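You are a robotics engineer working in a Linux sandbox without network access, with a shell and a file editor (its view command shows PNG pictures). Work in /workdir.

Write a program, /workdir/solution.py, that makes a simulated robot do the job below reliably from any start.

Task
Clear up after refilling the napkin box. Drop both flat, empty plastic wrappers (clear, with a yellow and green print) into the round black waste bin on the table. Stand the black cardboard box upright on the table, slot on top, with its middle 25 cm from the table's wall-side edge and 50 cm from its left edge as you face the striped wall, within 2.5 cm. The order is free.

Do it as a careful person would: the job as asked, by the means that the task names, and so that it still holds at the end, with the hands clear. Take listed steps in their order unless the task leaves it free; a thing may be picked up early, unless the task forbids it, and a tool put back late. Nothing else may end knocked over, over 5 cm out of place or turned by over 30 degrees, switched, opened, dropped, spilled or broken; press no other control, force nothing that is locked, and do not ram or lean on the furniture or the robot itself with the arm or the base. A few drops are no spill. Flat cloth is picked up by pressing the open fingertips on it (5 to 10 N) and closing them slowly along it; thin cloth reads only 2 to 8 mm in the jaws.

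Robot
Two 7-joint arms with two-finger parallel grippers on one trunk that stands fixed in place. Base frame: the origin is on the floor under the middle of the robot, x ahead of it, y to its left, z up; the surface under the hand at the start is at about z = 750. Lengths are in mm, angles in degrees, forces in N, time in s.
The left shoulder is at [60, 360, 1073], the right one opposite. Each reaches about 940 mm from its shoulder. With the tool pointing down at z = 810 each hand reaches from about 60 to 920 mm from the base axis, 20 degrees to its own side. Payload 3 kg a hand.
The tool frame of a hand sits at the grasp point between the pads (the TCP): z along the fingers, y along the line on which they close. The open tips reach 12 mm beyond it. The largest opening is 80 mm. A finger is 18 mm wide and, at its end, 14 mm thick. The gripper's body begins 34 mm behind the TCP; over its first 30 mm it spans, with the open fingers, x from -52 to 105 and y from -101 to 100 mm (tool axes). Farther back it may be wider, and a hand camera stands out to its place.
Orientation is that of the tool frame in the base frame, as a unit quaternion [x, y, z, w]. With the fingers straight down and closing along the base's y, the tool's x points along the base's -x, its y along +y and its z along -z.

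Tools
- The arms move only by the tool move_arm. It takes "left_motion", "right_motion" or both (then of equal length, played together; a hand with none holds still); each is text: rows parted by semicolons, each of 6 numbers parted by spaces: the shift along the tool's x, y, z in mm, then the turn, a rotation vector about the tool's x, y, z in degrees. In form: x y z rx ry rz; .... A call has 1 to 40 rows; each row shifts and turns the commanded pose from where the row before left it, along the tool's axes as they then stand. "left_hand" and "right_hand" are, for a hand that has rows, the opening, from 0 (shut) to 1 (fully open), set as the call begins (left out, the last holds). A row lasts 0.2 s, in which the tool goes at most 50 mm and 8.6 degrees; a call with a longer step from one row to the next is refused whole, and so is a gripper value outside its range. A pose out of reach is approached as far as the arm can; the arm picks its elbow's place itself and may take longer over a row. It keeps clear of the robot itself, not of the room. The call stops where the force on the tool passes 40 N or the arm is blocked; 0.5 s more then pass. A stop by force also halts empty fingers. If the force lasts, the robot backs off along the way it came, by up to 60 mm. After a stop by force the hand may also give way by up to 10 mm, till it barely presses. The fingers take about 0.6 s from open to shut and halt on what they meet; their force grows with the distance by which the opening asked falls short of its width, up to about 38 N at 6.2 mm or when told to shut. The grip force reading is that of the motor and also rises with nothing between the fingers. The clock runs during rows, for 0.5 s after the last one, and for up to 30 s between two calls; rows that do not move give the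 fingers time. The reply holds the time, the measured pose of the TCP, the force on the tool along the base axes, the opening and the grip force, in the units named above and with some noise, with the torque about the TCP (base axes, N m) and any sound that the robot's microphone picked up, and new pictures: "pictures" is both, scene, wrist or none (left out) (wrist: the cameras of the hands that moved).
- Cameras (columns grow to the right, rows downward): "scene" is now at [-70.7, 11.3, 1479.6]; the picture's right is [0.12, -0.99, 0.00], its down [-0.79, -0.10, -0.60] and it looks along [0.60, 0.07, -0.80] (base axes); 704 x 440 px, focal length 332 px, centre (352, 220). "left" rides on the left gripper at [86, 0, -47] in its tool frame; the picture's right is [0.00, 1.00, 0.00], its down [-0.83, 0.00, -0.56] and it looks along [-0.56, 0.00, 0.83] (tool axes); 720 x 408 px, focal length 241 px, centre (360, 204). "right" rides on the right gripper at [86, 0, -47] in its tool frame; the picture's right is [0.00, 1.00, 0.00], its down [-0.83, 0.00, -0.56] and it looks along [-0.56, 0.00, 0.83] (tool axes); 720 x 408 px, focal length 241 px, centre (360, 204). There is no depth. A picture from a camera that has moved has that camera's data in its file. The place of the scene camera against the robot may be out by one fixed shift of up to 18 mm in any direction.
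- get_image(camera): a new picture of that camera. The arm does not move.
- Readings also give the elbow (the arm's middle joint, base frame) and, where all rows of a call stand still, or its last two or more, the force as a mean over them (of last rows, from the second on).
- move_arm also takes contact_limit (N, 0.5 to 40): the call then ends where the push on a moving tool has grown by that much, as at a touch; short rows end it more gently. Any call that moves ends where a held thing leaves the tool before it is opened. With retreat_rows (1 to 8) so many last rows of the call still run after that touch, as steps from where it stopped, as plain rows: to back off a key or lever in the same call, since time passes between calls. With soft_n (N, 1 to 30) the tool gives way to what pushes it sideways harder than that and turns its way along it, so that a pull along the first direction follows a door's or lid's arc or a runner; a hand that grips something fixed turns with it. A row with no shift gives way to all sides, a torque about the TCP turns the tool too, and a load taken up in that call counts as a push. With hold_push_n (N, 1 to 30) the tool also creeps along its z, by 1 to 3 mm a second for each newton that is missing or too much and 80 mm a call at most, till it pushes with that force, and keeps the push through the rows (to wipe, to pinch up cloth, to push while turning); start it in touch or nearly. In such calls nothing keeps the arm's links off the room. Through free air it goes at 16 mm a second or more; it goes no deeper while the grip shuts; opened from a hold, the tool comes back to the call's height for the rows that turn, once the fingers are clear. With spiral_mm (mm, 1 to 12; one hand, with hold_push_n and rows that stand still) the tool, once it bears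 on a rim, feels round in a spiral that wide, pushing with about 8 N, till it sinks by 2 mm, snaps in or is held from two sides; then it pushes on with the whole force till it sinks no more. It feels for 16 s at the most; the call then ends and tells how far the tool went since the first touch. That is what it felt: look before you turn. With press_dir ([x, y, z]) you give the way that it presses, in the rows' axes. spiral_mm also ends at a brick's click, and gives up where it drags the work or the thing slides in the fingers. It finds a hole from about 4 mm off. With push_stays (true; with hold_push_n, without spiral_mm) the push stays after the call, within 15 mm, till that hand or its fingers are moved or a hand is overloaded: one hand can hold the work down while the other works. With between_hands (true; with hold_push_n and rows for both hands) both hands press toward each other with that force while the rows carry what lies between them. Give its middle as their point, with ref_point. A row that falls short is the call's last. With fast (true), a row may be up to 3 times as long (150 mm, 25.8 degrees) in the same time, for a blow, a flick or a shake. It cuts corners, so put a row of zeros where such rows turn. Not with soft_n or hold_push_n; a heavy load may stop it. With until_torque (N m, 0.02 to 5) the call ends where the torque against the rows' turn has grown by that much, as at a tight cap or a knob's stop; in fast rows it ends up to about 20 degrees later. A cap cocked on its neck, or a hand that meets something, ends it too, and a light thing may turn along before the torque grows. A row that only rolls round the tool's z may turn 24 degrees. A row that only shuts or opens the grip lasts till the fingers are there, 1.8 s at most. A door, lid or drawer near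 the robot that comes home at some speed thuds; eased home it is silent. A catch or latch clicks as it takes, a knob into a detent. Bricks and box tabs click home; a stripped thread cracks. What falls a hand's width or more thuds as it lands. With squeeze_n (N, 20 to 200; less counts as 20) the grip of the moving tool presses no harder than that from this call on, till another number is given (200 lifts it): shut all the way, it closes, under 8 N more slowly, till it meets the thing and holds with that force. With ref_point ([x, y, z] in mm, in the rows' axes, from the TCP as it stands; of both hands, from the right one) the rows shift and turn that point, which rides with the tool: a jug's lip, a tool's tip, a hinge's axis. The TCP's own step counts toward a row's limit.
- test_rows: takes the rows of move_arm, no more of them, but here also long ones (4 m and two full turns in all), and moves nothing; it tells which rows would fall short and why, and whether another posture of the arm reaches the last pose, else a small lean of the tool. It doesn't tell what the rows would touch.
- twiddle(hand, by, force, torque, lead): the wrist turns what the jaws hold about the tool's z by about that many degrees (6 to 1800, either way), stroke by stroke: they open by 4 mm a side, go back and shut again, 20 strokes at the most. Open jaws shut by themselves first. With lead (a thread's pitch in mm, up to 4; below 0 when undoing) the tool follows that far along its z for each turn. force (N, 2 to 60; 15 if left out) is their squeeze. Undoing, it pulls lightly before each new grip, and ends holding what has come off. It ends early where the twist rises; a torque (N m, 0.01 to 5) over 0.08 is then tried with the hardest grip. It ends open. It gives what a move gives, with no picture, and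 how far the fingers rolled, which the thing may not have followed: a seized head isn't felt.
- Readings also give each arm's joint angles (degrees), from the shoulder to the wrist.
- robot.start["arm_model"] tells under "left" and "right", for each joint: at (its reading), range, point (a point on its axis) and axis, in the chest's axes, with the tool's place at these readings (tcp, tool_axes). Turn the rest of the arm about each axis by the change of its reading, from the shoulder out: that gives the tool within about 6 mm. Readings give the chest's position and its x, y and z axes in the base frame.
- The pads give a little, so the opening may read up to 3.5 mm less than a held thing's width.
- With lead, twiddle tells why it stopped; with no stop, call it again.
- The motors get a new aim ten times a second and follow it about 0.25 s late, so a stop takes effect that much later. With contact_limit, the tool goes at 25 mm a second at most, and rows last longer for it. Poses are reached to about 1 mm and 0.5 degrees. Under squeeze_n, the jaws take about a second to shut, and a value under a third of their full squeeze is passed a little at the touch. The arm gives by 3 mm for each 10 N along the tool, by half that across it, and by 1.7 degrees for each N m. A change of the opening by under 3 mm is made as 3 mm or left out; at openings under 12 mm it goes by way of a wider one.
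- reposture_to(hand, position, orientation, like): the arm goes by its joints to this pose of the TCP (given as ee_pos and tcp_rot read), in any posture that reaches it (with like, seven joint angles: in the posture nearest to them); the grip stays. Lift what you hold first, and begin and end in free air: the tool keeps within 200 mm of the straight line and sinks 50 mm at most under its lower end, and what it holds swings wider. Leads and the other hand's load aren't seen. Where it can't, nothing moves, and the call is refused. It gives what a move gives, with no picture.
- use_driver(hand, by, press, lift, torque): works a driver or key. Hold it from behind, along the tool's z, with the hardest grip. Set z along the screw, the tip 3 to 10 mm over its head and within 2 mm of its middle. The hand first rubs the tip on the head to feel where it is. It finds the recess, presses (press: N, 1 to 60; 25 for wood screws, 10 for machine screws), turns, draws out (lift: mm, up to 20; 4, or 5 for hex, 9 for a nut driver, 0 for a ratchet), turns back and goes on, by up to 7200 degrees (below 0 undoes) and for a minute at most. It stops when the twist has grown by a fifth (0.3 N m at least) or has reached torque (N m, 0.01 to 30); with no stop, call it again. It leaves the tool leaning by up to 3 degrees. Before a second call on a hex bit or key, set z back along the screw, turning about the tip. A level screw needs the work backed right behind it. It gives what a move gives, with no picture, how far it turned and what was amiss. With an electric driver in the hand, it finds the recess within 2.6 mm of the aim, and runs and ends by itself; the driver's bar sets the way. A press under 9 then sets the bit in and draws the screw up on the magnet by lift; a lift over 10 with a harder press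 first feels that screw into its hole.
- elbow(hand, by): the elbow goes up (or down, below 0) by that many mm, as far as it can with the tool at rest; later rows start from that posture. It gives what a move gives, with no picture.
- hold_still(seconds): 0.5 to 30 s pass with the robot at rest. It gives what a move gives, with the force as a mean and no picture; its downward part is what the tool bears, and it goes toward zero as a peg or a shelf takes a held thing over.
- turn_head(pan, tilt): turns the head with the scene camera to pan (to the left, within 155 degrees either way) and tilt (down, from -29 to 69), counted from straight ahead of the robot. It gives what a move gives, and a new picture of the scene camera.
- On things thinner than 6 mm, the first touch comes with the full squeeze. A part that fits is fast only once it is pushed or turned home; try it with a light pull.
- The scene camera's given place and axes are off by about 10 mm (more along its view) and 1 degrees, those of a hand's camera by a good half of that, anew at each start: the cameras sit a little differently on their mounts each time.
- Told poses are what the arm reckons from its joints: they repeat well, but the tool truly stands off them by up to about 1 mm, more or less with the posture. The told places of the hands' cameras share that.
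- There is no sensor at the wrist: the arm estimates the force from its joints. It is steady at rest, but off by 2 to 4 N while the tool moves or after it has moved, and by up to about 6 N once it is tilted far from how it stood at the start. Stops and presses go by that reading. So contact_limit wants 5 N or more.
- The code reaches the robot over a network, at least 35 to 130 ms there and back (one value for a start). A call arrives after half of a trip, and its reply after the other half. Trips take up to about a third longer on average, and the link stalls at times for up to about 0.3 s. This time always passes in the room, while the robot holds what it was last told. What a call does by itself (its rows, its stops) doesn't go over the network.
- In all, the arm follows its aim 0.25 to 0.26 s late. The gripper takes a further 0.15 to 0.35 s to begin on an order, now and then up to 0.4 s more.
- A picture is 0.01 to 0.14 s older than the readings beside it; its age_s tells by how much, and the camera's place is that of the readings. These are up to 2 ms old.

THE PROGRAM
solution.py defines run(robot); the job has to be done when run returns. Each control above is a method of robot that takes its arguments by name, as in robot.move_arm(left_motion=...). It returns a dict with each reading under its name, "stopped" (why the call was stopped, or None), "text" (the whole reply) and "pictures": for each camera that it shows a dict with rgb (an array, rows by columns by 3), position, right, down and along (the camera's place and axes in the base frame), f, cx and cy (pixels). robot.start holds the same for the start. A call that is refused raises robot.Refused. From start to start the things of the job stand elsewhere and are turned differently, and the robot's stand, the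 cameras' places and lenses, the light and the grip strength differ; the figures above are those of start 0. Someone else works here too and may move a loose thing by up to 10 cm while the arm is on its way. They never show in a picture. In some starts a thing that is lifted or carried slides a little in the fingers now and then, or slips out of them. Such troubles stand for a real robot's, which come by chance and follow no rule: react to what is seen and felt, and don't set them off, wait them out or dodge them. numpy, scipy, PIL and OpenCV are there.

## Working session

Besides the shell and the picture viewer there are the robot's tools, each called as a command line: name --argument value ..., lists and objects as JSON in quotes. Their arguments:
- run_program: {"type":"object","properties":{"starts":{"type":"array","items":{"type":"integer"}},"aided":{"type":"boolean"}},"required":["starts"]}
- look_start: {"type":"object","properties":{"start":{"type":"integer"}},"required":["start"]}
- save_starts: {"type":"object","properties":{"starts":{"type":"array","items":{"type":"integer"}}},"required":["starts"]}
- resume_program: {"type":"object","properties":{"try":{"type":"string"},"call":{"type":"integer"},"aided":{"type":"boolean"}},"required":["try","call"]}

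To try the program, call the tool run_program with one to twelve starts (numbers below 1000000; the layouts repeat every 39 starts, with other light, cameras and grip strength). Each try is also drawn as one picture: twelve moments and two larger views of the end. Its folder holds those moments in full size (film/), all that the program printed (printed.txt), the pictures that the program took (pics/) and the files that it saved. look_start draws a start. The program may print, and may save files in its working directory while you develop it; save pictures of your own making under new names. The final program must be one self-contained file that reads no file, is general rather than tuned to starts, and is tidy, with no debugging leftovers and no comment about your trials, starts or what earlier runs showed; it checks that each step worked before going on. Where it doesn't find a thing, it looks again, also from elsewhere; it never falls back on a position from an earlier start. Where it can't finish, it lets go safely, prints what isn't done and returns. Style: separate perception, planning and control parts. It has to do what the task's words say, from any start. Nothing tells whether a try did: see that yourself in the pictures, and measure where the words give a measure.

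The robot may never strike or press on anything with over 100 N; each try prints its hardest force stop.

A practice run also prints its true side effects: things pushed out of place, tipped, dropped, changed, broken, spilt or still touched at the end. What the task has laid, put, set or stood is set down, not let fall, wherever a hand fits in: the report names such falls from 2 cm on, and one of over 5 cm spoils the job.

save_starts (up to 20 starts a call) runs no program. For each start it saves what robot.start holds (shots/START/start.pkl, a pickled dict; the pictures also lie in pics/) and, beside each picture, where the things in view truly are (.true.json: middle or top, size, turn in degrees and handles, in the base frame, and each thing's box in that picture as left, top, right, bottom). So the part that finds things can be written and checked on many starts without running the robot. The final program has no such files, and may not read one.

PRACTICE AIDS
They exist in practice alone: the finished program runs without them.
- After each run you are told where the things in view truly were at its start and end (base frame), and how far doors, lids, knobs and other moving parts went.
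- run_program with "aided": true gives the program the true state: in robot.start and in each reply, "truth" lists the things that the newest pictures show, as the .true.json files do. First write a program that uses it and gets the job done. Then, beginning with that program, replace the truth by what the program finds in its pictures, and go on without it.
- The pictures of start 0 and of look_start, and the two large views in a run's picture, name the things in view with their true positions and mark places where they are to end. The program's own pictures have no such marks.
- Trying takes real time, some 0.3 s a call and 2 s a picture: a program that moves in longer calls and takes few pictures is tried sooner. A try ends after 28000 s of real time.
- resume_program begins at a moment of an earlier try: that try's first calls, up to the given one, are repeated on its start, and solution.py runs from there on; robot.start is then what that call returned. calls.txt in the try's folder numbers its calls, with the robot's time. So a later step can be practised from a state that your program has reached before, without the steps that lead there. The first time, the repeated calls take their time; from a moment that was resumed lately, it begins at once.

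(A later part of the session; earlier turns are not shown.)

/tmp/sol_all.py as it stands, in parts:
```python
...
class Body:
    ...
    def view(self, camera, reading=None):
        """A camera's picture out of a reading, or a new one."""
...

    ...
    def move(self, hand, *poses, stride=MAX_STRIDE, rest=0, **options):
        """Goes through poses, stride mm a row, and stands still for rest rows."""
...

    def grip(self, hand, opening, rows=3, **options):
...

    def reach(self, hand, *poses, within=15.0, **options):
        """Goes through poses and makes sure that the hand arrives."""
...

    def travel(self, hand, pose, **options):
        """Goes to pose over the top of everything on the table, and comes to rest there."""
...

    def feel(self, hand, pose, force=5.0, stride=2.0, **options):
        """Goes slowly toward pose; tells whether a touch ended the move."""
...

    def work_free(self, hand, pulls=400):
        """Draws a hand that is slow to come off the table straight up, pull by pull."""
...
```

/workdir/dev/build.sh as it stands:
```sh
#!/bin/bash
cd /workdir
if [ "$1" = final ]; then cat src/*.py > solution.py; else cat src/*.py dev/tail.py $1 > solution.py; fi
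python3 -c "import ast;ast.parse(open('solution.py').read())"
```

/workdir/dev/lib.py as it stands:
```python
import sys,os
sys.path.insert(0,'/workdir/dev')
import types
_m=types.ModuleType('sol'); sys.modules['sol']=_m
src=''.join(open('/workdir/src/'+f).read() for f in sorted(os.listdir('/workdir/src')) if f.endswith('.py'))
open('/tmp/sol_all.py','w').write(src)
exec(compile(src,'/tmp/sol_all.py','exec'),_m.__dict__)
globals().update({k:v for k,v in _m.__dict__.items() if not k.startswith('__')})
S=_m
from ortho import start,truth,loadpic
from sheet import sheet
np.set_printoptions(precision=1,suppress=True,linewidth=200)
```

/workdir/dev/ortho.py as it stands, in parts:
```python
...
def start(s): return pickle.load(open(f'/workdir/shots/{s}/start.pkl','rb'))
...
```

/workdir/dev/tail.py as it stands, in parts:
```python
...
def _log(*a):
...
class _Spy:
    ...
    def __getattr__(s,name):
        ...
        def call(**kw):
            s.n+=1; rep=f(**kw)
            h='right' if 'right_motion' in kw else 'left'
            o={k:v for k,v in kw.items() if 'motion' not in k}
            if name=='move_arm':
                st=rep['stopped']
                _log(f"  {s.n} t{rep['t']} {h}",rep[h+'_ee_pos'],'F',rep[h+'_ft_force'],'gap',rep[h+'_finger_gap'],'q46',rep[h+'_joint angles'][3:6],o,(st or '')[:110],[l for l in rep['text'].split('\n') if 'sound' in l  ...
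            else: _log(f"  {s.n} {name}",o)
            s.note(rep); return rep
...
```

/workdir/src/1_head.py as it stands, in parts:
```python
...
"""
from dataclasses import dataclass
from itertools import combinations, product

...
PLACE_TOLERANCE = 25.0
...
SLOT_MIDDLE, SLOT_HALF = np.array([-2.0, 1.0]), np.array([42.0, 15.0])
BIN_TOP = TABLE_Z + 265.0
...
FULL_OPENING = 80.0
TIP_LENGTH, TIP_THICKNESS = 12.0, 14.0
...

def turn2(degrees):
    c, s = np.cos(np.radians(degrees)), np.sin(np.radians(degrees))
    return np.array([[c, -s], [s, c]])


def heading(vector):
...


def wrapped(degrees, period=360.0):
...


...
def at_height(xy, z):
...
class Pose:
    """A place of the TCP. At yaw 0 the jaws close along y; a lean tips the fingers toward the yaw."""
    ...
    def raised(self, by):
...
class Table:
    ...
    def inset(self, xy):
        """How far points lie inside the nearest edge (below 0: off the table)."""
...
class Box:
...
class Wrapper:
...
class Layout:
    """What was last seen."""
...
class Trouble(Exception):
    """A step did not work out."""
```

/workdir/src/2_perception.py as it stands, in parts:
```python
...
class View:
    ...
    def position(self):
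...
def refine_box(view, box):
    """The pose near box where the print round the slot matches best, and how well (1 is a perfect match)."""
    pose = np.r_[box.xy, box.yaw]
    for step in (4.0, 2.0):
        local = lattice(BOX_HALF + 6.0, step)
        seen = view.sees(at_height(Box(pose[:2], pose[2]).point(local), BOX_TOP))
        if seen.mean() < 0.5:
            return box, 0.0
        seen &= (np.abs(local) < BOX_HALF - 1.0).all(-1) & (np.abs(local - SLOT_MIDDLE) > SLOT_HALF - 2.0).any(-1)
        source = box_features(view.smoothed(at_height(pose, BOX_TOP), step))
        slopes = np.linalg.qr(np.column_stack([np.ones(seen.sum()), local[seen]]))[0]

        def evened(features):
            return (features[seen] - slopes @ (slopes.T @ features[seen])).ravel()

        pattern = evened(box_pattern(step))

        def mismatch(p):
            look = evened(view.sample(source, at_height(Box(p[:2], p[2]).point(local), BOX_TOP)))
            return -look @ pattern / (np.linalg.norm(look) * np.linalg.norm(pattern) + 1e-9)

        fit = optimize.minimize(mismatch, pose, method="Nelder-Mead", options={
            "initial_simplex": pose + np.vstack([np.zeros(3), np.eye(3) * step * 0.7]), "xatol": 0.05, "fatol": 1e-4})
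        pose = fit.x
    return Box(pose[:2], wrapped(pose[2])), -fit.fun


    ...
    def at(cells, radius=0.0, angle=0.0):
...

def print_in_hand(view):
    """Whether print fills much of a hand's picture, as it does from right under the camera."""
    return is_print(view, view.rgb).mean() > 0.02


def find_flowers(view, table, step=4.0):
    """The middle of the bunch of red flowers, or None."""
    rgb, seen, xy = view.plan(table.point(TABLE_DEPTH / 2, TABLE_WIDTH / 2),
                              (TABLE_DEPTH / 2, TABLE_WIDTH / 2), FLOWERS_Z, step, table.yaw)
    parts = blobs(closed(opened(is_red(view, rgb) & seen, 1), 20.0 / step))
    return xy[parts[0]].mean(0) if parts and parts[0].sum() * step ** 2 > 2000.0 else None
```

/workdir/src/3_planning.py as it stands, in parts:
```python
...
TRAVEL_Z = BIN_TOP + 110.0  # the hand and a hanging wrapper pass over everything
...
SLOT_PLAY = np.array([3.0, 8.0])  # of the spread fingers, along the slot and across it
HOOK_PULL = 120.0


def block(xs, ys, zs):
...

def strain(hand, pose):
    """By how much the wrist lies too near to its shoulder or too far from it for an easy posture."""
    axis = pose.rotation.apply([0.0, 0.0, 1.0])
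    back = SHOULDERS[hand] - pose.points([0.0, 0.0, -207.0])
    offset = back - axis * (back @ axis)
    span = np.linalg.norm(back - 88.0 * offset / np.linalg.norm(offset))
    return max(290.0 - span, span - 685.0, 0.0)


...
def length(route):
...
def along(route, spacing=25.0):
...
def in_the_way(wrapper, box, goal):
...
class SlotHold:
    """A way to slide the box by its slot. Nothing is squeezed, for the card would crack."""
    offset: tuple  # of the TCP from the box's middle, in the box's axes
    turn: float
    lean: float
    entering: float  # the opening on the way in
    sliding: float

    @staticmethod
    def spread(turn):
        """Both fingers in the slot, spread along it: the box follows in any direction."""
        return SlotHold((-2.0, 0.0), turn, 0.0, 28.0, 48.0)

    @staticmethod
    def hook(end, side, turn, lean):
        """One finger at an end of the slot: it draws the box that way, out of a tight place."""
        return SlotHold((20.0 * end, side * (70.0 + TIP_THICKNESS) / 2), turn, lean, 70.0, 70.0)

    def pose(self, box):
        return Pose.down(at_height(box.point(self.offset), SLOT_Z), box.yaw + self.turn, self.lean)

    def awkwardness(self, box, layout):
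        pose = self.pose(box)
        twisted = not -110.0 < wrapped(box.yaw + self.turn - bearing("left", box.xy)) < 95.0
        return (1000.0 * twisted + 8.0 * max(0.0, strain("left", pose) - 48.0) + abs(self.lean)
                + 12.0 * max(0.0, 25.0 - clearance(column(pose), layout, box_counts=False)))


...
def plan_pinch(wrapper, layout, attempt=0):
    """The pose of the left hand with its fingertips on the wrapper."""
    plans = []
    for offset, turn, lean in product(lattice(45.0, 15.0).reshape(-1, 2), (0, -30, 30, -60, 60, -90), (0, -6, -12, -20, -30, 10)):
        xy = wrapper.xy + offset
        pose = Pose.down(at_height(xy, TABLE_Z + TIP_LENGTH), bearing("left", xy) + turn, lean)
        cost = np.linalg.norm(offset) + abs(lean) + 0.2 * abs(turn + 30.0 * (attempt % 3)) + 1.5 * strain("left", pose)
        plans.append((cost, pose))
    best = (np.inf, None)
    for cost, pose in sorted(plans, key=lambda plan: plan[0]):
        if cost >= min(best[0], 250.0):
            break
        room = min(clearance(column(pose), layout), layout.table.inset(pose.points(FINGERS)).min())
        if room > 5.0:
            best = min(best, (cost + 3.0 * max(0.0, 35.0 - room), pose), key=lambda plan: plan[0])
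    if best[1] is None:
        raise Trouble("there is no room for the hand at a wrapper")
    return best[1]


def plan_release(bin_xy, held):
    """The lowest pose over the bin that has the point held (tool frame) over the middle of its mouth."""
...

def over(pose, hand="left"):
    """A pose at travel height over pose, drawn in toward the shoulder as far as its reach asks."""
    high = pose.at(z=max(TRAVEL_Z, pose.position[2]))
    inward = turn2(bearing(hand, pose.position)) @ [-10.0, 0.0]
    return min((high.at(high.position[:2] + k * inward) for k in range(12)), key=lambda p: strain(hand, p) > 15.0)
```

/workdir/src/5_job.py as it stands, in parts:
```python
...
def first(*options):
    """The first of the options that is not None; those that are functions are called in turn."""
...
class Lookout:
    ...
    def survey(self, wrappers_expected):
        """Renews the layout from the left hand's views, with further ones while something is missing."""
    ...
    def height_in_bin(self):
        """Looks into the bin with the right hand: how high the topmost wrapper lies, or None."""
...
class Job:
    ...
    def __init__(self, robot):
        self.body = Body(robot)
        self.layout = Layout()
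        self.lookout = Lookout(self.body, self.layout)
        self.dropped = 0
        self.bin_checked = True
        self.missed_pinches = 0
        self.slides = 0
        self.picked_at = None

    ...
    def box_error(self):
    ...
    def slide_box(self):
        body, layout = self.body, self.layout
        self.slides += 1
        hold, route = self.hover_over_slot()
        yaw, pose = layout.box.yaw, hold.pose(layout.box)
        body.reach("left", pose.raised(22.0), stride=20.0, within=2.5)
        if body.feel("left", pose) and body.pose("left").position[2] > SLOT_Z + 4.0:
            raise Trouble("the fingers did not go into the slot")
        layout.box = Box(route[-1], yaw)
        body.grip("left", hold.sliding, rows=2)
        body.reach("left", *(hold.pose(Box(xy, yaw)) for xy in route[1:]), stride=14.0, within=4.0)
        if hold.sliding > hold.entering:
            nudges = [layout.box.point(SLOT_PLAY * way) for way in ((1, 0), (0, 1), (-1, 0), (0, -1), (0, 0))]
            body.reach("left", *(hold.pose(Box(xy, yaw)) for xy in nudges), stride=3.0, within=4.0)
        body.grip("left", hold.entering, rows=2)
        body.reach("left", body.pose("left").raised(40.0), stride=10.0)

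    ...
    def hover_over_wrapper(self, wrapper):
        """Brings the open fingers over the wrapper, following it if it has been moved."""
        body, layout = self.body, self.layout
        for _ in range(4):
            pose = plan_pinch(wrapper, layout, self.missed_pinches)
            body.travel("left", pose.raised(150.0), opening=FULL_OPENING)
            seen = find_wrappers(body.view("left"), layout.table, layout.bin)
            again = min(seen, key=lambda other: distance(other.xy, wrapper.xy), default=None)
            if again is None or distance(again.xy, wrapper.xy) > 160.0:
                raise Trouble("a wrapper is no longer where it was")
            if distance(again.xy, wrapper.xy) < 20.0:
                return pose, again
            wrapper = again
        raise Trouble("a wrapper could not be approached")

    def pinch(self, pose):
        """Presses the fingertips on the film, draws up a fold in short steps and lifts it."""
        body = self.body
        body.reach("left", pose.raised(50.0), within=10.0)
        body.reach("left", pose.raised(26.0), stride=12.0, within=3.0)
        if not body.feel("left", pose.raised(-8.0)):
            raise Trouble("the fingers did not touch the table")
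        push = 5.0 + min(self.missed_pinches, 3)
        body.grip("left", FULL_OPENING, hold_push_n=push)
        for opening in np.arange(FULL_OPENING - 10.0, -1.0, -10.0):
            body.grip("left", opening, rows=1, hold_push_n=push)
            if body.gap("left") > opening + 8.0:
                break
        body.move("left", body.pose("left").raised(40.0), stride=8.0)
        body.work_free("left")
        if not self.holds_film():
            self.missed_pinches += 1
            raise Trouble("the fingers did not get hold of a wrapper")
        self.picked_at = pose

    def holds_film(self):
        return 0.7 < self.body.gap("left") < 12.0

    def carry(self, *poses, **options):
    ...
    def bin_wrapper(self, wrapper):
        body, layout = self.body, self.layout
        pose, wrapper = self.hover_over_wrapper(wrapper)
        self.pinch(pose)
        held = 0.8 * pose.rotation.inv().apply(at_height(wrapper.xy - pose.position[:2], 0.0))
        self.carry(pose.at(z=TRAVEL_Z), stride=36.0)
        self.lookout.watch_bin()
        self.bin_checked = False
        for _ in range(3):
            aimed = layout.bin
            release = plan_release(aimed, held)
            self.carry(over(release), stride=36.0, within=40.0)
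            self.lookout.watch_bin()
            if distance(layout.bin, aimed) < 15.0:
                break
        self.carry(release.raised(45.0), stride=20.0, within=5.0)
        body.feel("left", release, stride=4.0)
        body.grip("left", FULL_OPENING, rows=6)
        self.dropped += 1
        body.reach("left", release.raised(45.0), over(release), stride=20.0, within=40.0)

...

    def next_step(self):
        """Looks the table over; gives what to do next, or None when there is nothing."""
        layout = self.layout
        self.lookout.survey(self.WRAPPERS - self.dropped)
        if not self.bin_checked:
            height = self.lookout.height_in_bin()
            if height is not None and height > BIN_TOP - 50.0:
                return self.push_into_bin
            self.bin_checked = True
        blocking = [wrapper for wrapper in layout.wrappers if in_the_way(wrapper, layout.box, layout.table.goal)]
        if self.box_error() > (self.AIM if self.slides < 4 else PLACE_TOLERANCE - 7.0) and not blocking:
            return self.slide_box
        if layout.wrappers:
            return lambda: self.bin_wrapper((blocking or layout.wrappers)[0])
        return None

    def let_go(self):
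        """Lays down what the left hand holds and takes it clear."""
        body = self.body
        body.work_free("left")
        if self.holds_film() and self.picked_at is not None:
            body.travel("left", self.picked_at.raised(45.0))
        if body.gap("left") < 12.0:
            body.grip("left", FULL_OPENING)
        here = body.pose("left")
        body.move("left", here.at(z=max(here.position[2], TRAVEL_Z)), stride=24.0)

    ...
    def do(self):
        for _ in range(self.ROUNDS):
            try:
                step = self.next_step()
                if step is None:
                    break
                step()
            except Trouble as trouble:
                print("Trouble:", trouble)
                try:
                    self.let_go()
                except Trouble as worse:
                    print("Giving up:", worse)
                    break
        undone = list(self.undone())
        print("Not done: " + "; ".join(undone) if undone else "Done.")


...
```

```bash
cd /workdir && python3 - <<'E'
p='src/3_planning.py'; s=open(p).read()
s=s.replace('''def strain(hand, pose):''','''def strain(hand, pose, nearest=290.0):''')
s=s.replace("return max(290.0 - span, span - 685.0, 0.0)","return max(nearest - span, span - 685.0, 0.0)")
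s=s.replace("(0, -6, -12, -20, -30, 10)):","(0, -8, -16, -24, -32, 10)):")
s=s.replace('''cost = np.linalg.norm(offset) + abs(lean) + 0.2 * abs(turn + 30.0 * (attempt % 3)) + 1.5 * strain("left", pose)''',
'''cost = (np.linalg.norm(offset) + abs(lean) + 0.2 * abs(turn + 30.0 * (attempt % 3))
                + strain("left", pose) + 0.7 * strain("left", pose, nearest=335.0))''')
s=s.replace("HOOK_PULL = 120.0\n","HOOK_PULL = 120.0\nPINCH_OPENING = 56.0\n")
s=s.replace("SlotHold((-2.0, 0.0), turn, 0.0, 28.0, 48.0)","SlotHold(SLOT_MIDDLE, turn, 0.0, 28.0, 48.0)")
s=s.replace("SlotHold((20.0 * end, side * (70.0 + TIP_THICKNESS) / 2), turn","SlotHold(SLOT_MIDDLE + [22.0 * end, side * (70.0 + TIP_THICKNESS) / 2], turn")
s=s.replace("    offset: tuple  # of","    offset: np.ndarray  # of")
s=s.replace('''def over(pose, hand="left"):''','''def carry_route(start, end, layout):
    """The poses from start to end, by a bend if that keeps the load from passing over the box or the flowers."""
    def cost(bend):
        route = [start.position[:2], bend, end.position[:2]]
        stops = along(route)
        near = sum(max(0.0, 210.0 - np.linalg.norm(stops - thing, axis=1).min())
                   for thing in (layout.box.xy, layout.flowers) if thing is not None)
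        return length(route) + 2.0 * near + 2.0 * max(0.0, 200.0 - layout.table.inset(bend))

    middle = (start.position[:2] + end.position[:2]) / 2
    bend = min((middle + [out, 0.0] for out in np.arange(-200.0, 101.0, 25.0)), key=cost)
    halfway = start.rotation * Rotation.from_rotvec((start.rotation.inv() * end.rotation).as_rotvec() / 2)
    return Pose(at_height(bend, TRAVEL_Z), halfway), end


def over(pose, hand="left"):''')
open(p,'w').write(s)

p='src/2_perception.py'; s=open(p).read()
a=s.index("def print_in_hand"); b=s.index("def find_flowers")
s=s[:a]+s[b:]
s=s.replace("if seen.mean() < 0.5:","if seen.mean() < 0.35:")
open(p,'w').write(s)

p='src/5_job.py'; s=open(p).read()
s=s.replace('''            raise Trouble("the fingers did not go into the slot")
''','''            raise Trouble("the fingers did not go into the slot")
        _log('IN SLOT', refine_box(body.view("left"), layout.box), layout.box)
''')
s=s.replace('body.travel("left", pose.raised(150.0), opening=FULL_OPENING)','body.travel("left", pose.raised(150.0), opening=PINCH_OPENING)')
a=s.index('        """Presses the fingertips on the film'); b=s.index("    def holds_film")
s=s[:a]+'''        """Presses the fingertips on the film, draws up a fold and lifts it."""
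        body = self.body
        body.reach("left", pose.raised(50.0), within=10.0)
        body.reach("left", pose.raised(26.0), stride=12.0, within=3.0)
        if not body.feel("left", pose.raised(-8.0)):
            raise Trouble("the fingers did not touch the table")
        push = 5.0 + min(self.failures["pinch"], 3)
        if not body.grip("left", PINCH_OPENING, hold_push_n=push):
            body.grip("left", 0.0, rows=1, hold_push_n=push, squeeze_n=20.0)
        body.move("left", body.pose("left").raised(40.0), stride=8.0)
        body.work_free("left")
        if not self.holds_film():
            self.failures["pinch"] += 1
            raise Trouble("the fingers did not get hold of a wrapper")
        self.picked_at = pose

'''+s[b:]
s=s.replace("plan_pinch(wrapper, layout, self.missed_pinches)",'plan_pinch(wrapper, layout, self.failures["pinch"])')
s=s.replace("        self.missed_pinches = 0\n","        self.failures = Counter()\n")
s=s.replace('''            self.carry(over(release), stride=36.0, within=40.0)
''','''            self.carry(*carry_route(body.pose("left"), over(release), layout), stride=36.0, within=40.0)
''')
a=s.index("    def next_step"); b=s.index("    def let_go")
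s=s[:a]+'''    def open_steps(self):
        """Looks the table over; gives what is left to do, by name, the most pressing first."""
        layout, steps = self.layout, {}
        self.lookout.survey(self.WRAPPERS - self.dropped)
        if not self.bin_checked:
            height = self.lookout.height_in_bin()
            self.bin_checked = height is None or height < BIN_TOP - 50.0
            if not self.bin_checked:
                steps["bin"] = self.push_into_bin
        blocking = [wrapper for wrapper in layout.wrappers if in_the_way(wrapper, layout.box, layout.table.goal)]
        if blocking:
            steps["wrapper in the way"] = partial(self.bin_wrapper, blocking[0])
        if self.box_error() > (self.AIM if self.slides < 4 else PLACE_TOLERANCE - 7.0):
            steps["box"] = self.slide_box
        for wrapper in sorted(layout.wrappers, key=lambda wrapper: wrapper.xy[0]):
            steps[f"wrapper near {np.round(wrapper.xy, -2)}"] = partial(self.bin_wrapper, wrapper)
        return steps

'''+s[b:]
s=s.replace('''            try:
                step = self.next_step()
                if step is None:
                    break
                step()
            except Trouble as trouble:
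                print("Trouble:", trouble)
''','''            name = "survey"
            try:
                steps = self.open_steps()
                if not steps:
                    break
                name = min(steps, key=lambda name: self.failures[name] // 2)
                steps[name]()
            except Trouble as trouble:
                print(f"Trouble ({name}): {trouble}")
                self.failures[name] += 1
''')
open(p,'w').write(s)
p='src/1_head.py'; s=open(p).read()
s=s.replace("from dataclasses import dataclass\n","from collections import Counter\nfrom dataclasses import dataclass\nfrom functools import partial\n")
open(p,'w').write(s)
E
cd dev; cat > t15.py <<'E'
from lib import *
def ang(p):
    a=p.rotation.apply([0,0,1]); y=p.rotation.apply([0,1,0]); yaw=heading(y)-90
    return round(wrapped(yaw)),round(np.degrees(np.arcsin(a[:2]@turn2(yaw)[:,0])))
for top in ((700,20),(700,120),(750,70)):
    top=np.array(top,float); T=Table(top+[270,630],0.0)
    L=Layout(T,Box(T.goal,0.0),np.array([480,-200.]),np.array([760,0.]))
    for base in ((-339,359),(-109,370)):
      for d in ((0,0),(-100,0),(0,100),(0,-100),(70,-70),(-70,-70)):
        w=Wrapper(top+base+d,top+base+d,1e4)
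        try:
            p=plan_pinch(w,L); r=plan_release(L.bin,np.zeros(3)); c=carry_route(p.at(z=TRAVEL_Z),over(r),L)
            print(w.xy,p.position[:2]-w.xy,ang(p),round(strain('left',p,335)),'bend',c[0].position,round(strain('left',c[0])))
        except Trouble as e: print(w.xy,e)
E
python3 t15.py
```

```text
[361. 379.] [0. 0.] (4, -32) 0 bend [ 420.5   89.5 1125. ] 0
[261. 379.] [45.  0.] (4, -32) 40 bend [ 418.    89.5 1125. ] 0
[361. 479.] [0. 0.] (22, -24) 0 bend [ 420.5  139.5 1125. ] 0
[361. 279.] [0. 0.] (-15, -24) 8 bend [ 420.5   39.5 1125. ] 0
[431. 309.] [0. 0.] (-8, -8) 5 bend [ 455.5   54.5 1125. ] 0
[291. 309.] [0. 0.] (-12, -32) 49 bend [ 410.5   54.5 1125. ] 0
[591. 390.] [0. 0.] (3, 0) 0 bend [ 460.5   95.  1125. ] 0
[491. 390.] [0. 0.] (4, 0) 0 bend [ 485.5   95.  1125. ] 0
[591. 490.] [0. 0.] (14, 0) 0 bend [ 485.5  145.  1125. ] 0
[591. 290.] [0. 0.] (-38, 10) 0 bend [ 460.5   45.  1125. ] 0
[661. 320.] [0. 0.] (-64, 0) 0 bend [ 495.5   60.  1125. ] 0
[521. 320.] [0. 0.] (-5, 0) 0 bend [ 500.5   60.  1125. ] 0
[361. 479.] [0. 0.] (22, -24) 0 bend [ 420.5  139.5 1125. ] 0
[261. 479.] [15.  0.] (29, -32) 40 bend [ 403.   139.5 1125. ] 0
[361. 579.] [0. 0.] (36, -8) 7 bend [ 420.5  189.5 1125. ] 0
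[361. 379.] [0. 0.] (4, -32) 0 bend [ 420.5   89.5 1125. ] 0
[431. 409.] [0. 0.] (8, -8) 5 bend [ 455.5  104.5 1125. ] 0
[291. 409.] [0. 0.] (12, -32) 50 bend [ 410.5  104.5 1125. ] 0
[591. 490.] [0. 0.] (14, 0) 0 bend [ 460.5  145.  1125. ] 0
[491. 490.] [0. 0.] (17, 0) 0 bend [ 485.5  145.  1125. ] 0
[591. 590.] [0. 0.] (23, 0) 0 bend [ 485.5  195.  1125. ] 0
[591. 390.] [0. 0.] (-57, 0) 0 bend [ 460.5   95.  1125. ] 0
[661. 420.] [0. 0.] (-84, 0) 0 bend [ 470.5  110.  1125. ] 0
[521. 420.] [0. 0.] (7, 0) 0 bend [ 500.5  110.  1125. ] 0
[411. 429.] [0. 0.] (11, -16) 0 bend [ 470.5  114.5 1125. ] 0
[311. 429.] [15.  0.] (15, -32) 13 bend [ 453.   114.5 1125. ] 0
[411. 529.] [0. 0.] (26, -8) 0 bend [ 470.5  164.5 1125. ] 0
[411. 329.] [0. 0.] (-5, -16) 0 bend [ 470.5   64.5 1125. ] 0
[481. 359.] [0. 0.] (0, 0) 0 bend [ 480.5   79.5 1125. ] 0
[341. 359.] [0. 0.] (0, -32) 7 bend [ 460.5   79.5 1125. ] 0
[641. 440.] [0. 0.] (8, 0) 0 bend [ 510.5  120.  1125. ] 0
[541. 440.] [0. 0.] (9, 0) 0 bend [ 510.5  120.  1125. ] 0
[641. 540.] [0. 0.] (17, 0) 0 bend [ 535.5  170.  1125. ] 0
[641. 340.] [-15.   0.] (-32, 0) 0 bend [ 503.   70. 1125.] 0
[711. 370.] [0. 0.] (-89, 0) 0 bend [ 520.5   85.  1125. ] 0
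[571. 370.] [0. 0.] (1, 0) 0 bend [ 525.5   85.  1125. ] 0
```

```bash
cd /workdir && python3 - <<'E'
p='src/5_job.py'; s=open(p).read()
s=s.replace('''        push = 5.0 + min(self.failures["pinch"], 3)
        if not body.grip("left", PINCH_OPENING, hold_push_n=push):
            body.grip("left", 0.0, rows=1, hold_push_n=push, squeeze_n=20.0)
''','''        press = {"hold_push_n": 5.0 + min(self.failures["pinch"], 3), "press_dir": pose.rotation.inv().apply(DOWN).tolist()}
        if not body.grip("left", PINCH_OPENING, **press):
            body.grip("left", 0.0, rows=1, squeeze_n=20.0, **press)
''')
open(p,'w').write(s)
p='src/1_head.py'; s=open(p).read()
s=s.replace("\n\n\ndef turn2","\nDOWN = np.array([0.0, 0.0, -1.0])\n\n\ndef turn2",1)
open(p,'w').write(s)
p='dev/tail.py'; s=open(p).read()
s=s.replace("if 'motion' not in k}","if 'motion' not in k and k!='press_dir'}")
open(p,'w').write(s)
E
dev/build.sh
```

```text
(no output)
```

run_program --starts '[95,96,97,98,99,101]' --aided true

```text
start 95: the program ran to its end; ended at 170 s after 95 calls; force stops 0; side effects: none; picture: runs/017_start95/film.png
truly, at the start (base frame, mm): spare 12-napkin pack wrapper middle [361.0, 429.0, 753.0]; waste bin middle [465.0, -123.0, 883.0], turned -27.0 degrees; 36-napkin pack wrapper middle [591.0, 440.0, 759.0]; slotted cardboard box middle [334.0, 232.0, 791.0], turned 0.0 degrees; table top [700.0, 71.0, 750.0], turned -90.0 degrees
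truly, at the end (base frame, mm): waste bin middle [465.0, -123.0, 883.0], turned -27.0 degrees; 36-napkin pack wrapper middle [469.0, -127.0, 809.0]; slotted cardboard box middle [719.0, 200.0, 791.0], turned 0.0 degrees; table top [700.0, 71.0, 750.0], turned -90.0 degrees
truly, parts that move: box end flap turns from 0 (shut) to 90 (open) degrees: 0 at the start, 0 to 0 on the way, -0 at the end; tuck tab turns from 0 (shut) to 80 (open) degrees: 3.1 at the start, 3.1 to 3.1 on the way, 3.1 at the end; front dust flap turns from 0 (shut) to 120 (open) degrees: 1.5 at the start, 1.5 to 1.5 on the way, 1.5 at the end
Done.

start 96: the program ran to its end; ended at 162 s after 83 calls; force stops 0; side effects: none; picture: runs/017_start96/film.png
truly, at the start (base frame, mm): spare 12-napkin pack wrapper middle [411.0, 479.0, 753.0]; waste bin middle [531.0, -203.0, 883.0], turned -77.0 degrees; 36-napkin pack wrapper middle [641.0, 490.0, 759.0]; slotted cardboard box middle [433.0, 216.0, 791.0], turned 0.0 degrees; table top [750.0, 121.0, 750.0], turned -90.0 degrees
truly, at the end (base frame, mm): waste bin middle [531.0, -203.0, 883.0], turned -77.0 degrees; slotted cardboard box middle [770.0, 249.0, 791.0], turned 0.0 degrees; table top [750.0, 121.0, 750.0], turned -90.0 degrees
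truly, parts that move: box end flap turns from 0 (shut) to 90 (open) degrees: 0 at the start, 0 to 0 on the way, -0 at the end; tuck tab turns from 0 (shut) to 80 (open) degrees: 3.1 at the start, 3.1 to 3.1 on the way, 3.1 at the end
Done.

start 97: the program ran to its end; ended at 193 s after 103 calls; force stops 1, the hardest at 40 N; side effects: none; picture: runs/017_start97/film.png
truly, at the start (base frame, mm): spare 12-napkin pack wrapper middle [361.0, 479.0, 753.0]; waste bin middle [457.0, -197.0, 883.0], turned -79.0 degrees; 36-napkin pack wrapper middle [591.0, 490.0, 759.0]; slotted cardboard box middle [515.0, 274.0, 791.0], turned 0.0 degrees; table top [700.0, 120.0, 750.0], turned -90.0 degrees; artificial rose bunch middle [727.0, 55.0, 879.0], turned -90.0 degrees
truly, at the end (base frame, mm): waste bin middle [457.0, -197.0, 883.0], turned -79.0 degrees; slotted cardboard box middle [725.0, 249.0, 791.0], turned 0.0 degrees; table top [700.0, 120.0, 750.0], turned -90.0 degrees
truly, parts that move: tuck tab turns from 0 (shut) to 80 (open) degrees: 3.1 at the start, 3.1 to 3.1 on the way, 3.1 at the end; box end flap turns from 0 (shut) to 90 (open) degrees: 0 at the start, 0 to 0 on the way, -0 at the end; front dust flap turns from 0 (shut) to 120 (open) degrees: 1.5 at the start, 1.5 to 1.5 on the way, 1.5 at the end
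Trouble (wrapper near [400. 500.]): the left hand did not get to its place (stopped in row 10 (left hand): the force on the tool passed its limit at 40 N (the readings are from after the stop); the commanded pose is now the measured one)
Done.

start 98: the program ran to its end; ended at 154 s after 79 calls; force stops 0; side effects: none; picture: runs/017_start98/film.png
truly, at the start (base frame, mm): spare 12-napkin pack wrapper middle [411.0, 479.0, 753.0]; waste bin middle [529.0, -175.0, 883.0], turned 101.0 degrees; 36-napkin pack wrapper middle [641.0, 490.0, 759.0]; slotted cardboard box middle [413.0, 275.0, 791.0], turned 0.0 degrees; table top [750.0, 120.0, 750.0], turned -90.0 degrees
truly, at the end (base frame, mm): waste bin middle [529.0, -175.0, 883.0], turned 101.0 degrees; slotted cardboard box middle [771.0, 248.0, 791.0], turned 0.0 degrees; table top [750.0, 120.0, 750.0], turned -90.0 degrees
truly, parts that move: box end flap turns from 0 (shut) to 90 (open) degrees: 0 at the start, 0 to 0 on the way, -0 at the end; tuck tab turns from 0 (shut) to 80 (open) degrees: 3.1 at the start, 3.1 to 3.1 on the way, 3.1 at the end
Done.

start 99: the program ran to its end; ended at 156 s after 81 calls; force stops 0; side effects: none; picture: runs/017_start99/film.png
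truly, at the start (base frame, mm): spare 12-napkin pack wrapper middle [361.0, 479.0, 753.0]; waste bin middle [499.0, -203.0, 883.0], turned 179.0 degrees; 36-napkin pack wrapper middle [591.0, 490.0, 759.0]; slotted cardboard box middle [333.0, 171.0, 791.0], turned 0.0 degrees; table top [700.0, 120.0, 750.0], turned -90.0 degrees
truly, at the end (base frame, mm): waste bin middle [499.0, -203.0, 883.0], turned 179.0 degrees; 36-napkin pack wrapper middle [489.0, -196.0, 815.0]; slotted cardboard box middle [719.0, 250.0, 791.0], turned -1.0 degrees; table top [700.0, 120.0, 750.0], turned -90.0 degrees
truly, parts that move: box end flap turns from 0 (shut) to 90 (open) degrees: 0 at the start, 0 to 0 on the way, -0 at the end; front dust flap turns from 0 (shut) to 120 (open) degrees: 1.5 at the start, 1.5 to 1.5 on the way, 1.5 at the end; tuck tab turns from 0 (shut) to 80 (open) degrees: 3.1 at the start, 3.1 to 3.1 on the way, 3.1 at the end
Done.

start 101: the program ran to its end; ended at 193 s after 103 calls; force stops 1, the hardest at 40 N; side effects: none; picture: runs/017_start101/film.png
truly, at the start (base frame, mm): spare 12-napkin pack wrapper middle [361.0, 429.0, 753.0]; waste bin middle [462.0, -122.0, 883.0], turned -118.0 degrees; 36-napkin pack wrapper middle [591.0, 440.0, 759.0]; slotted cardboard box middle [500.0, 219.0, 791.0], turned 0.0 degrees; table top [700.0, 70.0, 750.0], turned -90.0 degrees
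truly, at the end (base frame, mm): waste bin middle [462.0, -122.0, 883.0], turned -118.0 degrees; 36-napkin pack wrapper middle [442.0, -115.0, 830.0]; slotted cardboard box middle [719.0, 198.0, 791.0], turned 0.0 degrees; table top [700.0, 70.0, 750.0], turned -90.0 degrees
truly, parts that move: box end flap turns from 0 (shut) to 90 (open) degrees: 0 at the start, 0 to 0 on the way, -0 at the end; tuck tab turns from 0 (shut) to 80 (open) degrees: 3.1 at the start, 3.1 to 3.1 on the way, 3.1 at the end
Trouble (wrapper near [400. 400.]): the left hand did not get to its place (stopped in row 4 (left hand): the force on the tool passed its limit at 40 N (the readings are from after the stop); the commanded pose is now the measured one)
Done.
```

```bash
cd /workdir; grep -h "IN SLOT" runs/017_*/log.txt | sed 's/np.float64//g; s/array//g' | cut -c1-200; for s in 97 101; do echo == $s; grep -B16 -A8 "passed its limit" runs/017_start$s/log.txt | cut -c1-200 | sed "s/'left_hand'/h/; s/'hold_push_n'/p/; s/'squeeze_n'/sq/"; done
```

```text
IN SLOT (Box(xy=([498.5, 218. ]), yaw=(0.18284833600873185)), (0.7810736750959778)) Box(xy=([498.6, 217.9]), yaw=(-0.20364572212207577))
IN SLOT (Box(xy=([334.4, 232.7]), yaw=(0.3752532398845574)), (0.7012036166425688)) Box(xy=([333.6, 232.8]), yaw=(-0.23240447811417653))
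IN SLOT (Box(xy=([441.4, 232.6]), yaw=(0.14772777348025556)), (0.78662624088617)) Box(xy=([441.3, 232.5]), yaw=(0.16779497389569542))
IN SLOT (Box(xy=([432. , 217.6]), yaw=(-0.23692165255687314)), (0.81950883766545)) Box(xy=([432.4, 217.6]), yaw=(-0.15885262861573324))
IN SLOT (Box(xy=([515.4, 274.1]), yaw=(-0.21684661547695327)), (0.7790887123640738)) Box(xy=([515.6, 274. ]), yaw=(-0.3434620727670392))
IN SLOT (Box(xy=([413.3, 275.7]), yaw=(-0.40902371811844773)), (0.8229239272759493)) Box(xy=([413.2, 275.6]), yaw=(-0.30856702789571955))
IN SLOT (Box(xy=([334.9, 170.3]), yaw=(-0.24174248614903604)), (0.7805921652984261)) Box(xy=([334.3, 170.6]), yaw=(-0.4554088141684076))
== 97
< hover_over_wrapper cpu 0.3 Wrapper(xy=array([369.7, 487.1]), print_xy=array([369.3, 445.1]), area=np.float64(9604.0))
> pinch
  30 t59.4 left [367.9, 477.5, 812.4] F [-0.5, 1.5, -0.4] gap 56.0 q46 [151.8, 3.9, 43.7] {}  
  31 t60.5 left [368.4, 476.8, 787.7] F [-1.2, 0.5, 0.2] gap 56.0 q46 [151.6, 6.6, 39.1] {}  
  32 t63.7 left [369.0, 476.6, 765.7] F [0.0, -0.2, 0.2] gap 56.0 q46 [150.6, 8.8, 35.9] {'contact_limit': 5.0} stopped in row 13 (left hand): the force on the tool changed by as much as was asked; th
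  33 t65.0 left [369.3, 476.8, 765.6] F [1.2, -0.9, 8.4] gap 56.0 q46 [150.4, 9.0, 36.2] {p: 5.0, h: 0.7}  
  34 t67.6 left [368.7, 476.7, 765.6] F [0.4, 2.7, 4.0] gap 1.8 q46 [150.7, 8.8, 35.9] {sq: 20.0, p: 5.0, h: 0.0}  
      TRUTH spare 12-napkin pack wrapper [369.0, 479.0, 765.0]   817.0
  35 t69.1 left [368.4, 476.8, 804.1] F [-0.4, 0.6, 0.0] gap 1.8 q46 [152.1, 4.9, 41.7] {}  
      TRUTH spare 12-napkin pack wrapper [369.0, 479.0, 798.0]   851.0
< pinch cpu 0.0 
  36 t71.7 left [368.7, 476.4, 1126.0] F [-1.9, 0.3, 0.3] gap 1.8 q46 [133.0, -4.1, 95.7] {}  
      TRUTH spare 12-napkin pack wrapper [368.0, 480.0, 1114.0]   1161.0
> watch_bin
  37 get_image {'camera': 'right'}
< watch_bin cpu 0.1 [ 448. -192.]
  38 t74.3 left [413.3, 229.8, 1125.7] F [-0.3, -0.8, 0.5] gap 1.8 q46 [132.2, 7.4, 85.5] {} stopped in row 10 (left hand): the force on the tool passed its limit at 40 N (the readings are from after 
      TRUTH spare 12-napkin pack wrapper [416.0, 234.0, 1110.0]   1148.0
! bin_wrapper the left hand did not get to its place (stopped in row 10 (left hand): the force on the tool passed its limit at 40 N (the readings are from after the stop); the commanded pose is now th
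  39 t78.1 left [367.5, 478.1, 807.6] F [-0.7, 1.2, -0.2] gap 1.8 q46 [151.9, 4.1, 42.7] {}  
      TRUTH spare 12-napkin pack wrapper [366.0, 483.0, 792.0]   840.0
  40 t80.3 left [367.6, 478.1, 807.6] F [-0.9, 1.3, -0.2] gap 79.8 q46 [151.9, 4.1, 42.7] {h: 1.0}  
      TRUTH spare 12-napkin pack wrapper [366.0, 493.0, 761.0]   784.0
  41 t83.6 left [366.5, 477.5, 1126.0] F [0.9, 0.9, -2.5] gap 79.8 q46 [133.3, -3.8, 95.8] {}  
> survey
  42 t87.0 left [500.4, 29.7, 1268.9] F [-2.1, 0.2, 0.7] gap 79.8 q46 [64.8, 5.6, 118.1] {h: 1.0}  
  43 get_image {'camera': 'left'}
== 101
< hover_over_wrapper cpu 0.3 Wrapper(xy=array([362.6, 434. ]), print_xy=array([363.3, 392. ]), area=np.float64(10788.0))
> pinch
  30 t60.4 left [364.0, 426.0, 812.3] F [-0.4, -1.5, -1.2] gap 55.6 q46 [155.3, 3.2, 42.0] {}  
  31 t61.6 left [363.9, 426.5, 787.5] F [-1.1, -1.6, 1.5] gap 55.6 q46 [154.8, 4.8, 37.7] {}  
  32 t64.8 left [364.8, 426.3, 765.9] F [-0.4, -1.7, -0.8] gap 55.6 q46 [153.8, 7.0, 34.3] {'contact_limit': 5.0} stopped in row 13 (left hand): the force on the tool changed by as much as was asked; 
  33 t66.0 left [364.9, 426.4, 765.7] F [-0.2, -2.0, 5.3] gap 55.6 q46 [153.8, 7.4, 34.1] {p: 5.0, h: 0.7}  
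  34 t68.4 left [364.3, 427.2, 765.8] F [0.3, -1.0, 5.6] gap 1.8 q46 [153.8, 7.2, 34.3] {sq: 20.0, p: 5.0, h: 0.0}  
      TRUTH spare 12-napkin pack wrapper [361.0, 430.0, 761.0]   799.0
  35 t70.1 left [364.2, 426.9, 803.9] F [-0.1, -1.0, -0.8] gap 1.8 q46 [155.2, 3.5, 40.5] {}  
      TRUTH spare 12-napkin pack wrapper [361.0, 431.0, 792.0]   834.0
< pinch cpu 0.0 
  36 t72.5 left [364.4, 427.1, 1124.2] F [-1.0, -0.5, -1.8] gap 1.8 q46 [136.1, -3.7, 96.0] {}  
      TRUTH spare 12-napkin pack wrapper [360.0, 433.0, 1105.0]   1150.0
> watch_bin
  37 get_image {'camera': 'right'}
< watch_bin cpu 0.1 [ 452. -118.]
  38 t74.0 left [376.3, 352.2, 1125.7] F [-0.6, -1.1, -1.1] gap 1.8 q46 [137.0, 0.4, 93.3] {} stopped in row 4 (left hand): the force on the tool passed its limit at 40 N (the readings are from after 
      TRUTH spare 12-napkin pack wrapper [374.0, 359.0, 1105.0]   1149.0
! bin_wrapper the left hand did not get to its place (stopped in row 4 (left hand): the force on the tool passed its limit at 40 N (the readings are from after the stop); the commanded pose is now the
  39 t77.0 left [364.8, 426.6, 806.8] F [0.5, -1.0, 0.3] gap 1.8 q46 [155.1, 3.2, 41.1] {}  
      TRUTH spare 12-napkin pack wrapper [362.0, 431.0, 792.0]   836.0
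  40 t79.0 left [364.8, 426.6, 806.9] F [0.4, -1.0, 0.3] gap 79.9 q46 [155.1, 3.2, 41.1] {h: 1.0}  
      TRUTH spare 12-napkin pack wrapper [359.0, 432.0, 761.0]   789.0
  41 t82.4 left [363.0, 426.7, 1124.6] F [0.0, -1.4, -0.1] gap 79.9 q46 [136.3, -3.6, 96.0] {}  
> survey
  42 t85.6 left [499.8, 30.3, 1270.0] F [-0.6, -1.7, -1.0] gap 79.9 q46 [64.6, 6.4, 118.4] {h: 1.0}  
  43 get_image {'camera': 'left'}
```

View /workdir/runs/017_start97/film.png

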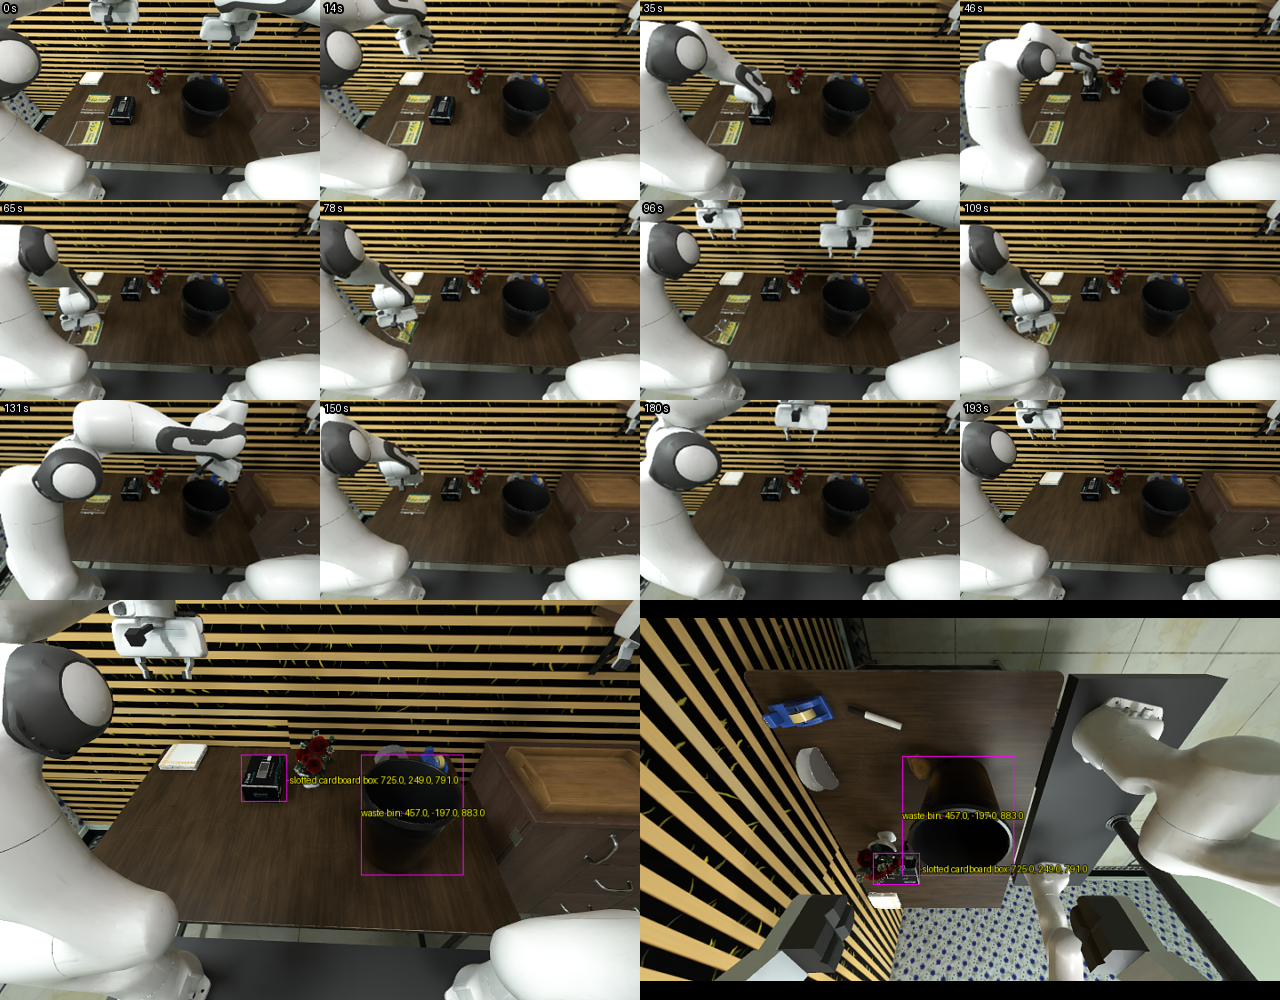

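```bash
cd /workdir && sed -n 36,40p runs/017_start97/calls.txt | cut -c1-700; ls runs/017_start97 runs/017_start97/film; for s in 95 96 97 98 99 101; do grep -A2 -E "contact_limit.: 5.0\} *(stopped.*)?$" runs/017_start$s/log.txt | grep -A2 -E "100[0-9]\.[0-9]\] F|10[1-3][0-9]\.[0-9]\] F" | cut -c1-130 | grep -v "^--" | head -8; done
```

```text
36 71.7 s move_arm
37 71.8 s get_image
38 74.3 s move_arm
39 78.1 s move_arm
40 80.3 s move_arm
runs/017_start97:
calls.txt
film
film.png
log.txt
pics
printed.txt
solution.py

runs/017_start97/film:
00_0s.png
01_14s.png
02_35s.png
03_46s.png
04_65s.png
05_78s.png
06_96s.png
07_109s.png
08_131s.png
09_150s.png
10_180s.png
11_193s.png
  57 t103.9 left [452.4, -135.7, 1004.5] F [1.1, 0.0, -1.0] gap 1.6 q46 [104.4, -13.7, 58.3] {'contact_limit': 5.0}  
      TRUTH spare 12-napkin pack wrapper [459.0, -142.0, 978.0]   1046.0
  58 t106.5 left [452.4, -135.7, 1004.5] F [1.2, 0.2, -1.2] gap 79.7 q46 [104.4, -13.7, 58.3] {'left_hand': 1.0}  
  74 t133.3 left [592.5, 442.1, 763.8] F [-1.1, 0.8, -0.6] gap 55.8 q46 [127.3, -6.4, 21.4] {'contact_limit': 5.0} stopped in row 
  83 t149.9 left [458.0, -123.2, 1004.6] F [-1.0, -0.6, -0.8] gap 1.9 q46 [105.8, -14.5, 58.2] {'contact_limit': 5.0}  
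      TRUTH 36-napkin pack wrapper [456.0, -123.0, 986.0]   1010.0
  84 t152.8 left [458.2, -123.2, 1005.1] F [-1.5, -0.9, -0.6] gap 80.0 q46 [105.4, -14.7, 58.8] {'left_hand': 1.0}  
  41 t85.7 left [513.7, -210.3, 1004.6] F [0.6, -1.6, 1.6] gap 2.1 q46 [75.5, -12.5, 68.7] {'contact_limit': 5.0}  
      TRUTH spare 12-napkin pack wrapper [511.0, -203.0, 983.0]   1025.0
  42 t89.0 left [513.7, -211.1, 1004.5] F [1.0, -0.6, 1.4] gap 79.8 q46 [75.2, -12.6, 68.9] {'left_hand': 1.0}  
  62 t123.9 left [641.9, 484.8, 763.2] F [-0.7, -1.1, 2.5] gap 56.1 q46 [115.1, 7.7, 27.7] {'contact_limit': 5.0} stopped in row 1
  71 t142.3 left [510.5, -204.1, 1004.2] F [0.9, -1.0, 0.8] gap 1.8 q46 [77.9, -14.1, 67.9] {'contact_limit': 5.0}  
      TRUTH 36-napkin pack wrapper [513.0, -200.0, 983.0]   1021.0
  72 t144.7 left [510.5, -204.1, 1004.2] F [0.7, -0.7, 0.9] gap 79.8 q46 [77.9, -14.1, 67.9] {'left_hand': 1.0}  
  65 t126.5 left [448.0, -203.3, 1004.7] F [1.1, -1.5, 1.8] gap 2.2 q46 [89.7, -15.4, 64.3] {'contact_limit': 5.0}  
      TRUTH spare 12-napkin pack wrapper [449.0, -211.0, 989.0]   1046.0
  66 t129.1 left [447.6, -203.2, 1004.2] F [-0.2, 0.2, 0.1] gap 80.0 q46 [89.7, -15.4, 64.4] {'left_hand': 1.0}  
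  82 t156.3 left [595.3, 491.0, 763.4] F [-0.1, -0.5, 1.5] gap 56.0 q46 [124.8, 0.1, 22.3] {'contact_limit': 5.0} stopped in row 1
  91 t173.4 left [446.6, -192.9, 1004.5] F [-1.6, 0.9, -0.8] gap 1.7 q46 [92.5, -18.0, 63.6] {'contact_limit': 5.0}  
      TRUTH 36-napkin pack wrapper [440.0, -192.0, 979.0]   1013.0
  92 t175.8 left [446.6, -192.8, 1004.5] F [-1.6, 0.9, -0.8] gap 79.8 q46 [92.5, -18.0, 63.6] {'left_hand': 1.0}  
  41 t85.6 left [528.7, -177.6, 1006.0] F [1.5, 0.8, -0.3] gap 1.8 q46 [80.7, -10.6, 66.9] {'contact_limit': 5.0}  
      TRUTH spare 12-napkin pack wrapper [534.0, -175.0, 982.0]   1035.0
  42 t88.2 left [528.5, -177.6, 1006.5] F [1.7, -0.1, -0.3] gap 79.8 q46 [80.4, -10.7, 67.3] {'left_hand': 1.0}  
  58 t115.3 left [645.0, 492.5, 763.8] F [0.7, -0.1, 0.8] gap 55.8 q46 [114.1, 9.5, 28.1] {'contact_limit': 5.0} stopped in row 15
  67 t134.3 left [533.0, -167.0, 1005.3] F [0.8, -0.3, -0.7] gap 1.8 q46 [82.8, -11.4, 65.9] {'contact_limit': 5.0}  
      TRUTH 36-napkin pack wrapper [527.0, -167.0, 985.0]   1009.0
  68 t136.7 left [533.1, -166.8, 1005.1] F [0.8, -0.2, -0.6] gap 80.0 q46 [83.0, -11.6, 65.6] {'left_hand': 1.0}  
  41 t84.1 left [493.2, -199.9, 1004.9] F [-0.1, -0.4, 2.0] gap 1.7 q46 [82.4, -14.8, 66.7] {'contact_limit': 5.0}  
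      TRUTH spare 12-napkin pack wrapper [500.0, -203.0, 982.0]   1035.0
  42 t86.6 left [492.9, -199.9, 1005.2] F [-0.4, -0.5, 2.3] gap 79.8 q46 [82.5, -14.7, 66.6] {'left_hand': 1.0}  
  60 t117.6 left [602.4, 488.7, 763.9] F [-0.2, -0.5, 3.0] gap 55.7 q46 [123.5, 4.4, 23.0] {'contact_limit': 5.0} stopped in row 1
  69 t136.6 left [495.2, -198.9, 1004.8] F [-0.2, -0.5, 2.4] gap 1.7 q46 [82.5, -16.0, 66.6] {'contact_limit': 5.0}  
      TRUTH 36-napkin pack wrapper [490.0, -190.0, 987.0]   1018.0
  70 t139.1 left [495.4, -198.8, 1004.7] F [-0.1, -0.5, 2.4] gap 80.1 q46 [82.5, -16.0, 66.6] {'left_hand': 1.0}  
  65 t126.6 left [458.0, -112.3, 1004.5] F [-0.6, -0.2, -0.2] gap 2.0 q46 [108.0, -8.7, 56.8] {'contact_limit': 5.0}  
      TRUTH spare 12-napkin pack wrapper [463.0, -112.0, 986.0]   1046.0
  66 t129.2 left [457.5, -112.4, 1004.9] F [-0.9, -0.3, -1.0] gap 79.9 q46 [107.8, -8.3, 57.1] {'left_hand': 1.0}  
  82 t156.4 left [589.7, 441.9, 763.4] F [0.5, 0.2, 0.2] gap 56.0 q46 [128.1, 1.2, 20.5] {'contact_limit': 5.0} stopped in row 16 
  91 t173.3 left [451.0, -112.4, 1005.3] F [-0.7, -0.4, -0.6] gap 1.8 q46 [108.8, -9.6, 57.0] {'contact_limit': 5.0}  
      TRUTH 36-napkin pack wrapper [447.0, -116.0, 986.0]   1009.0
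  92 t175.9 left [451.1, -112.4, 1005.4] F [-0.6, -0.4, -0.6] gap 79.7 q46 [108.8, -9.6, 57.0] {'left_hand': 1.0}  
```

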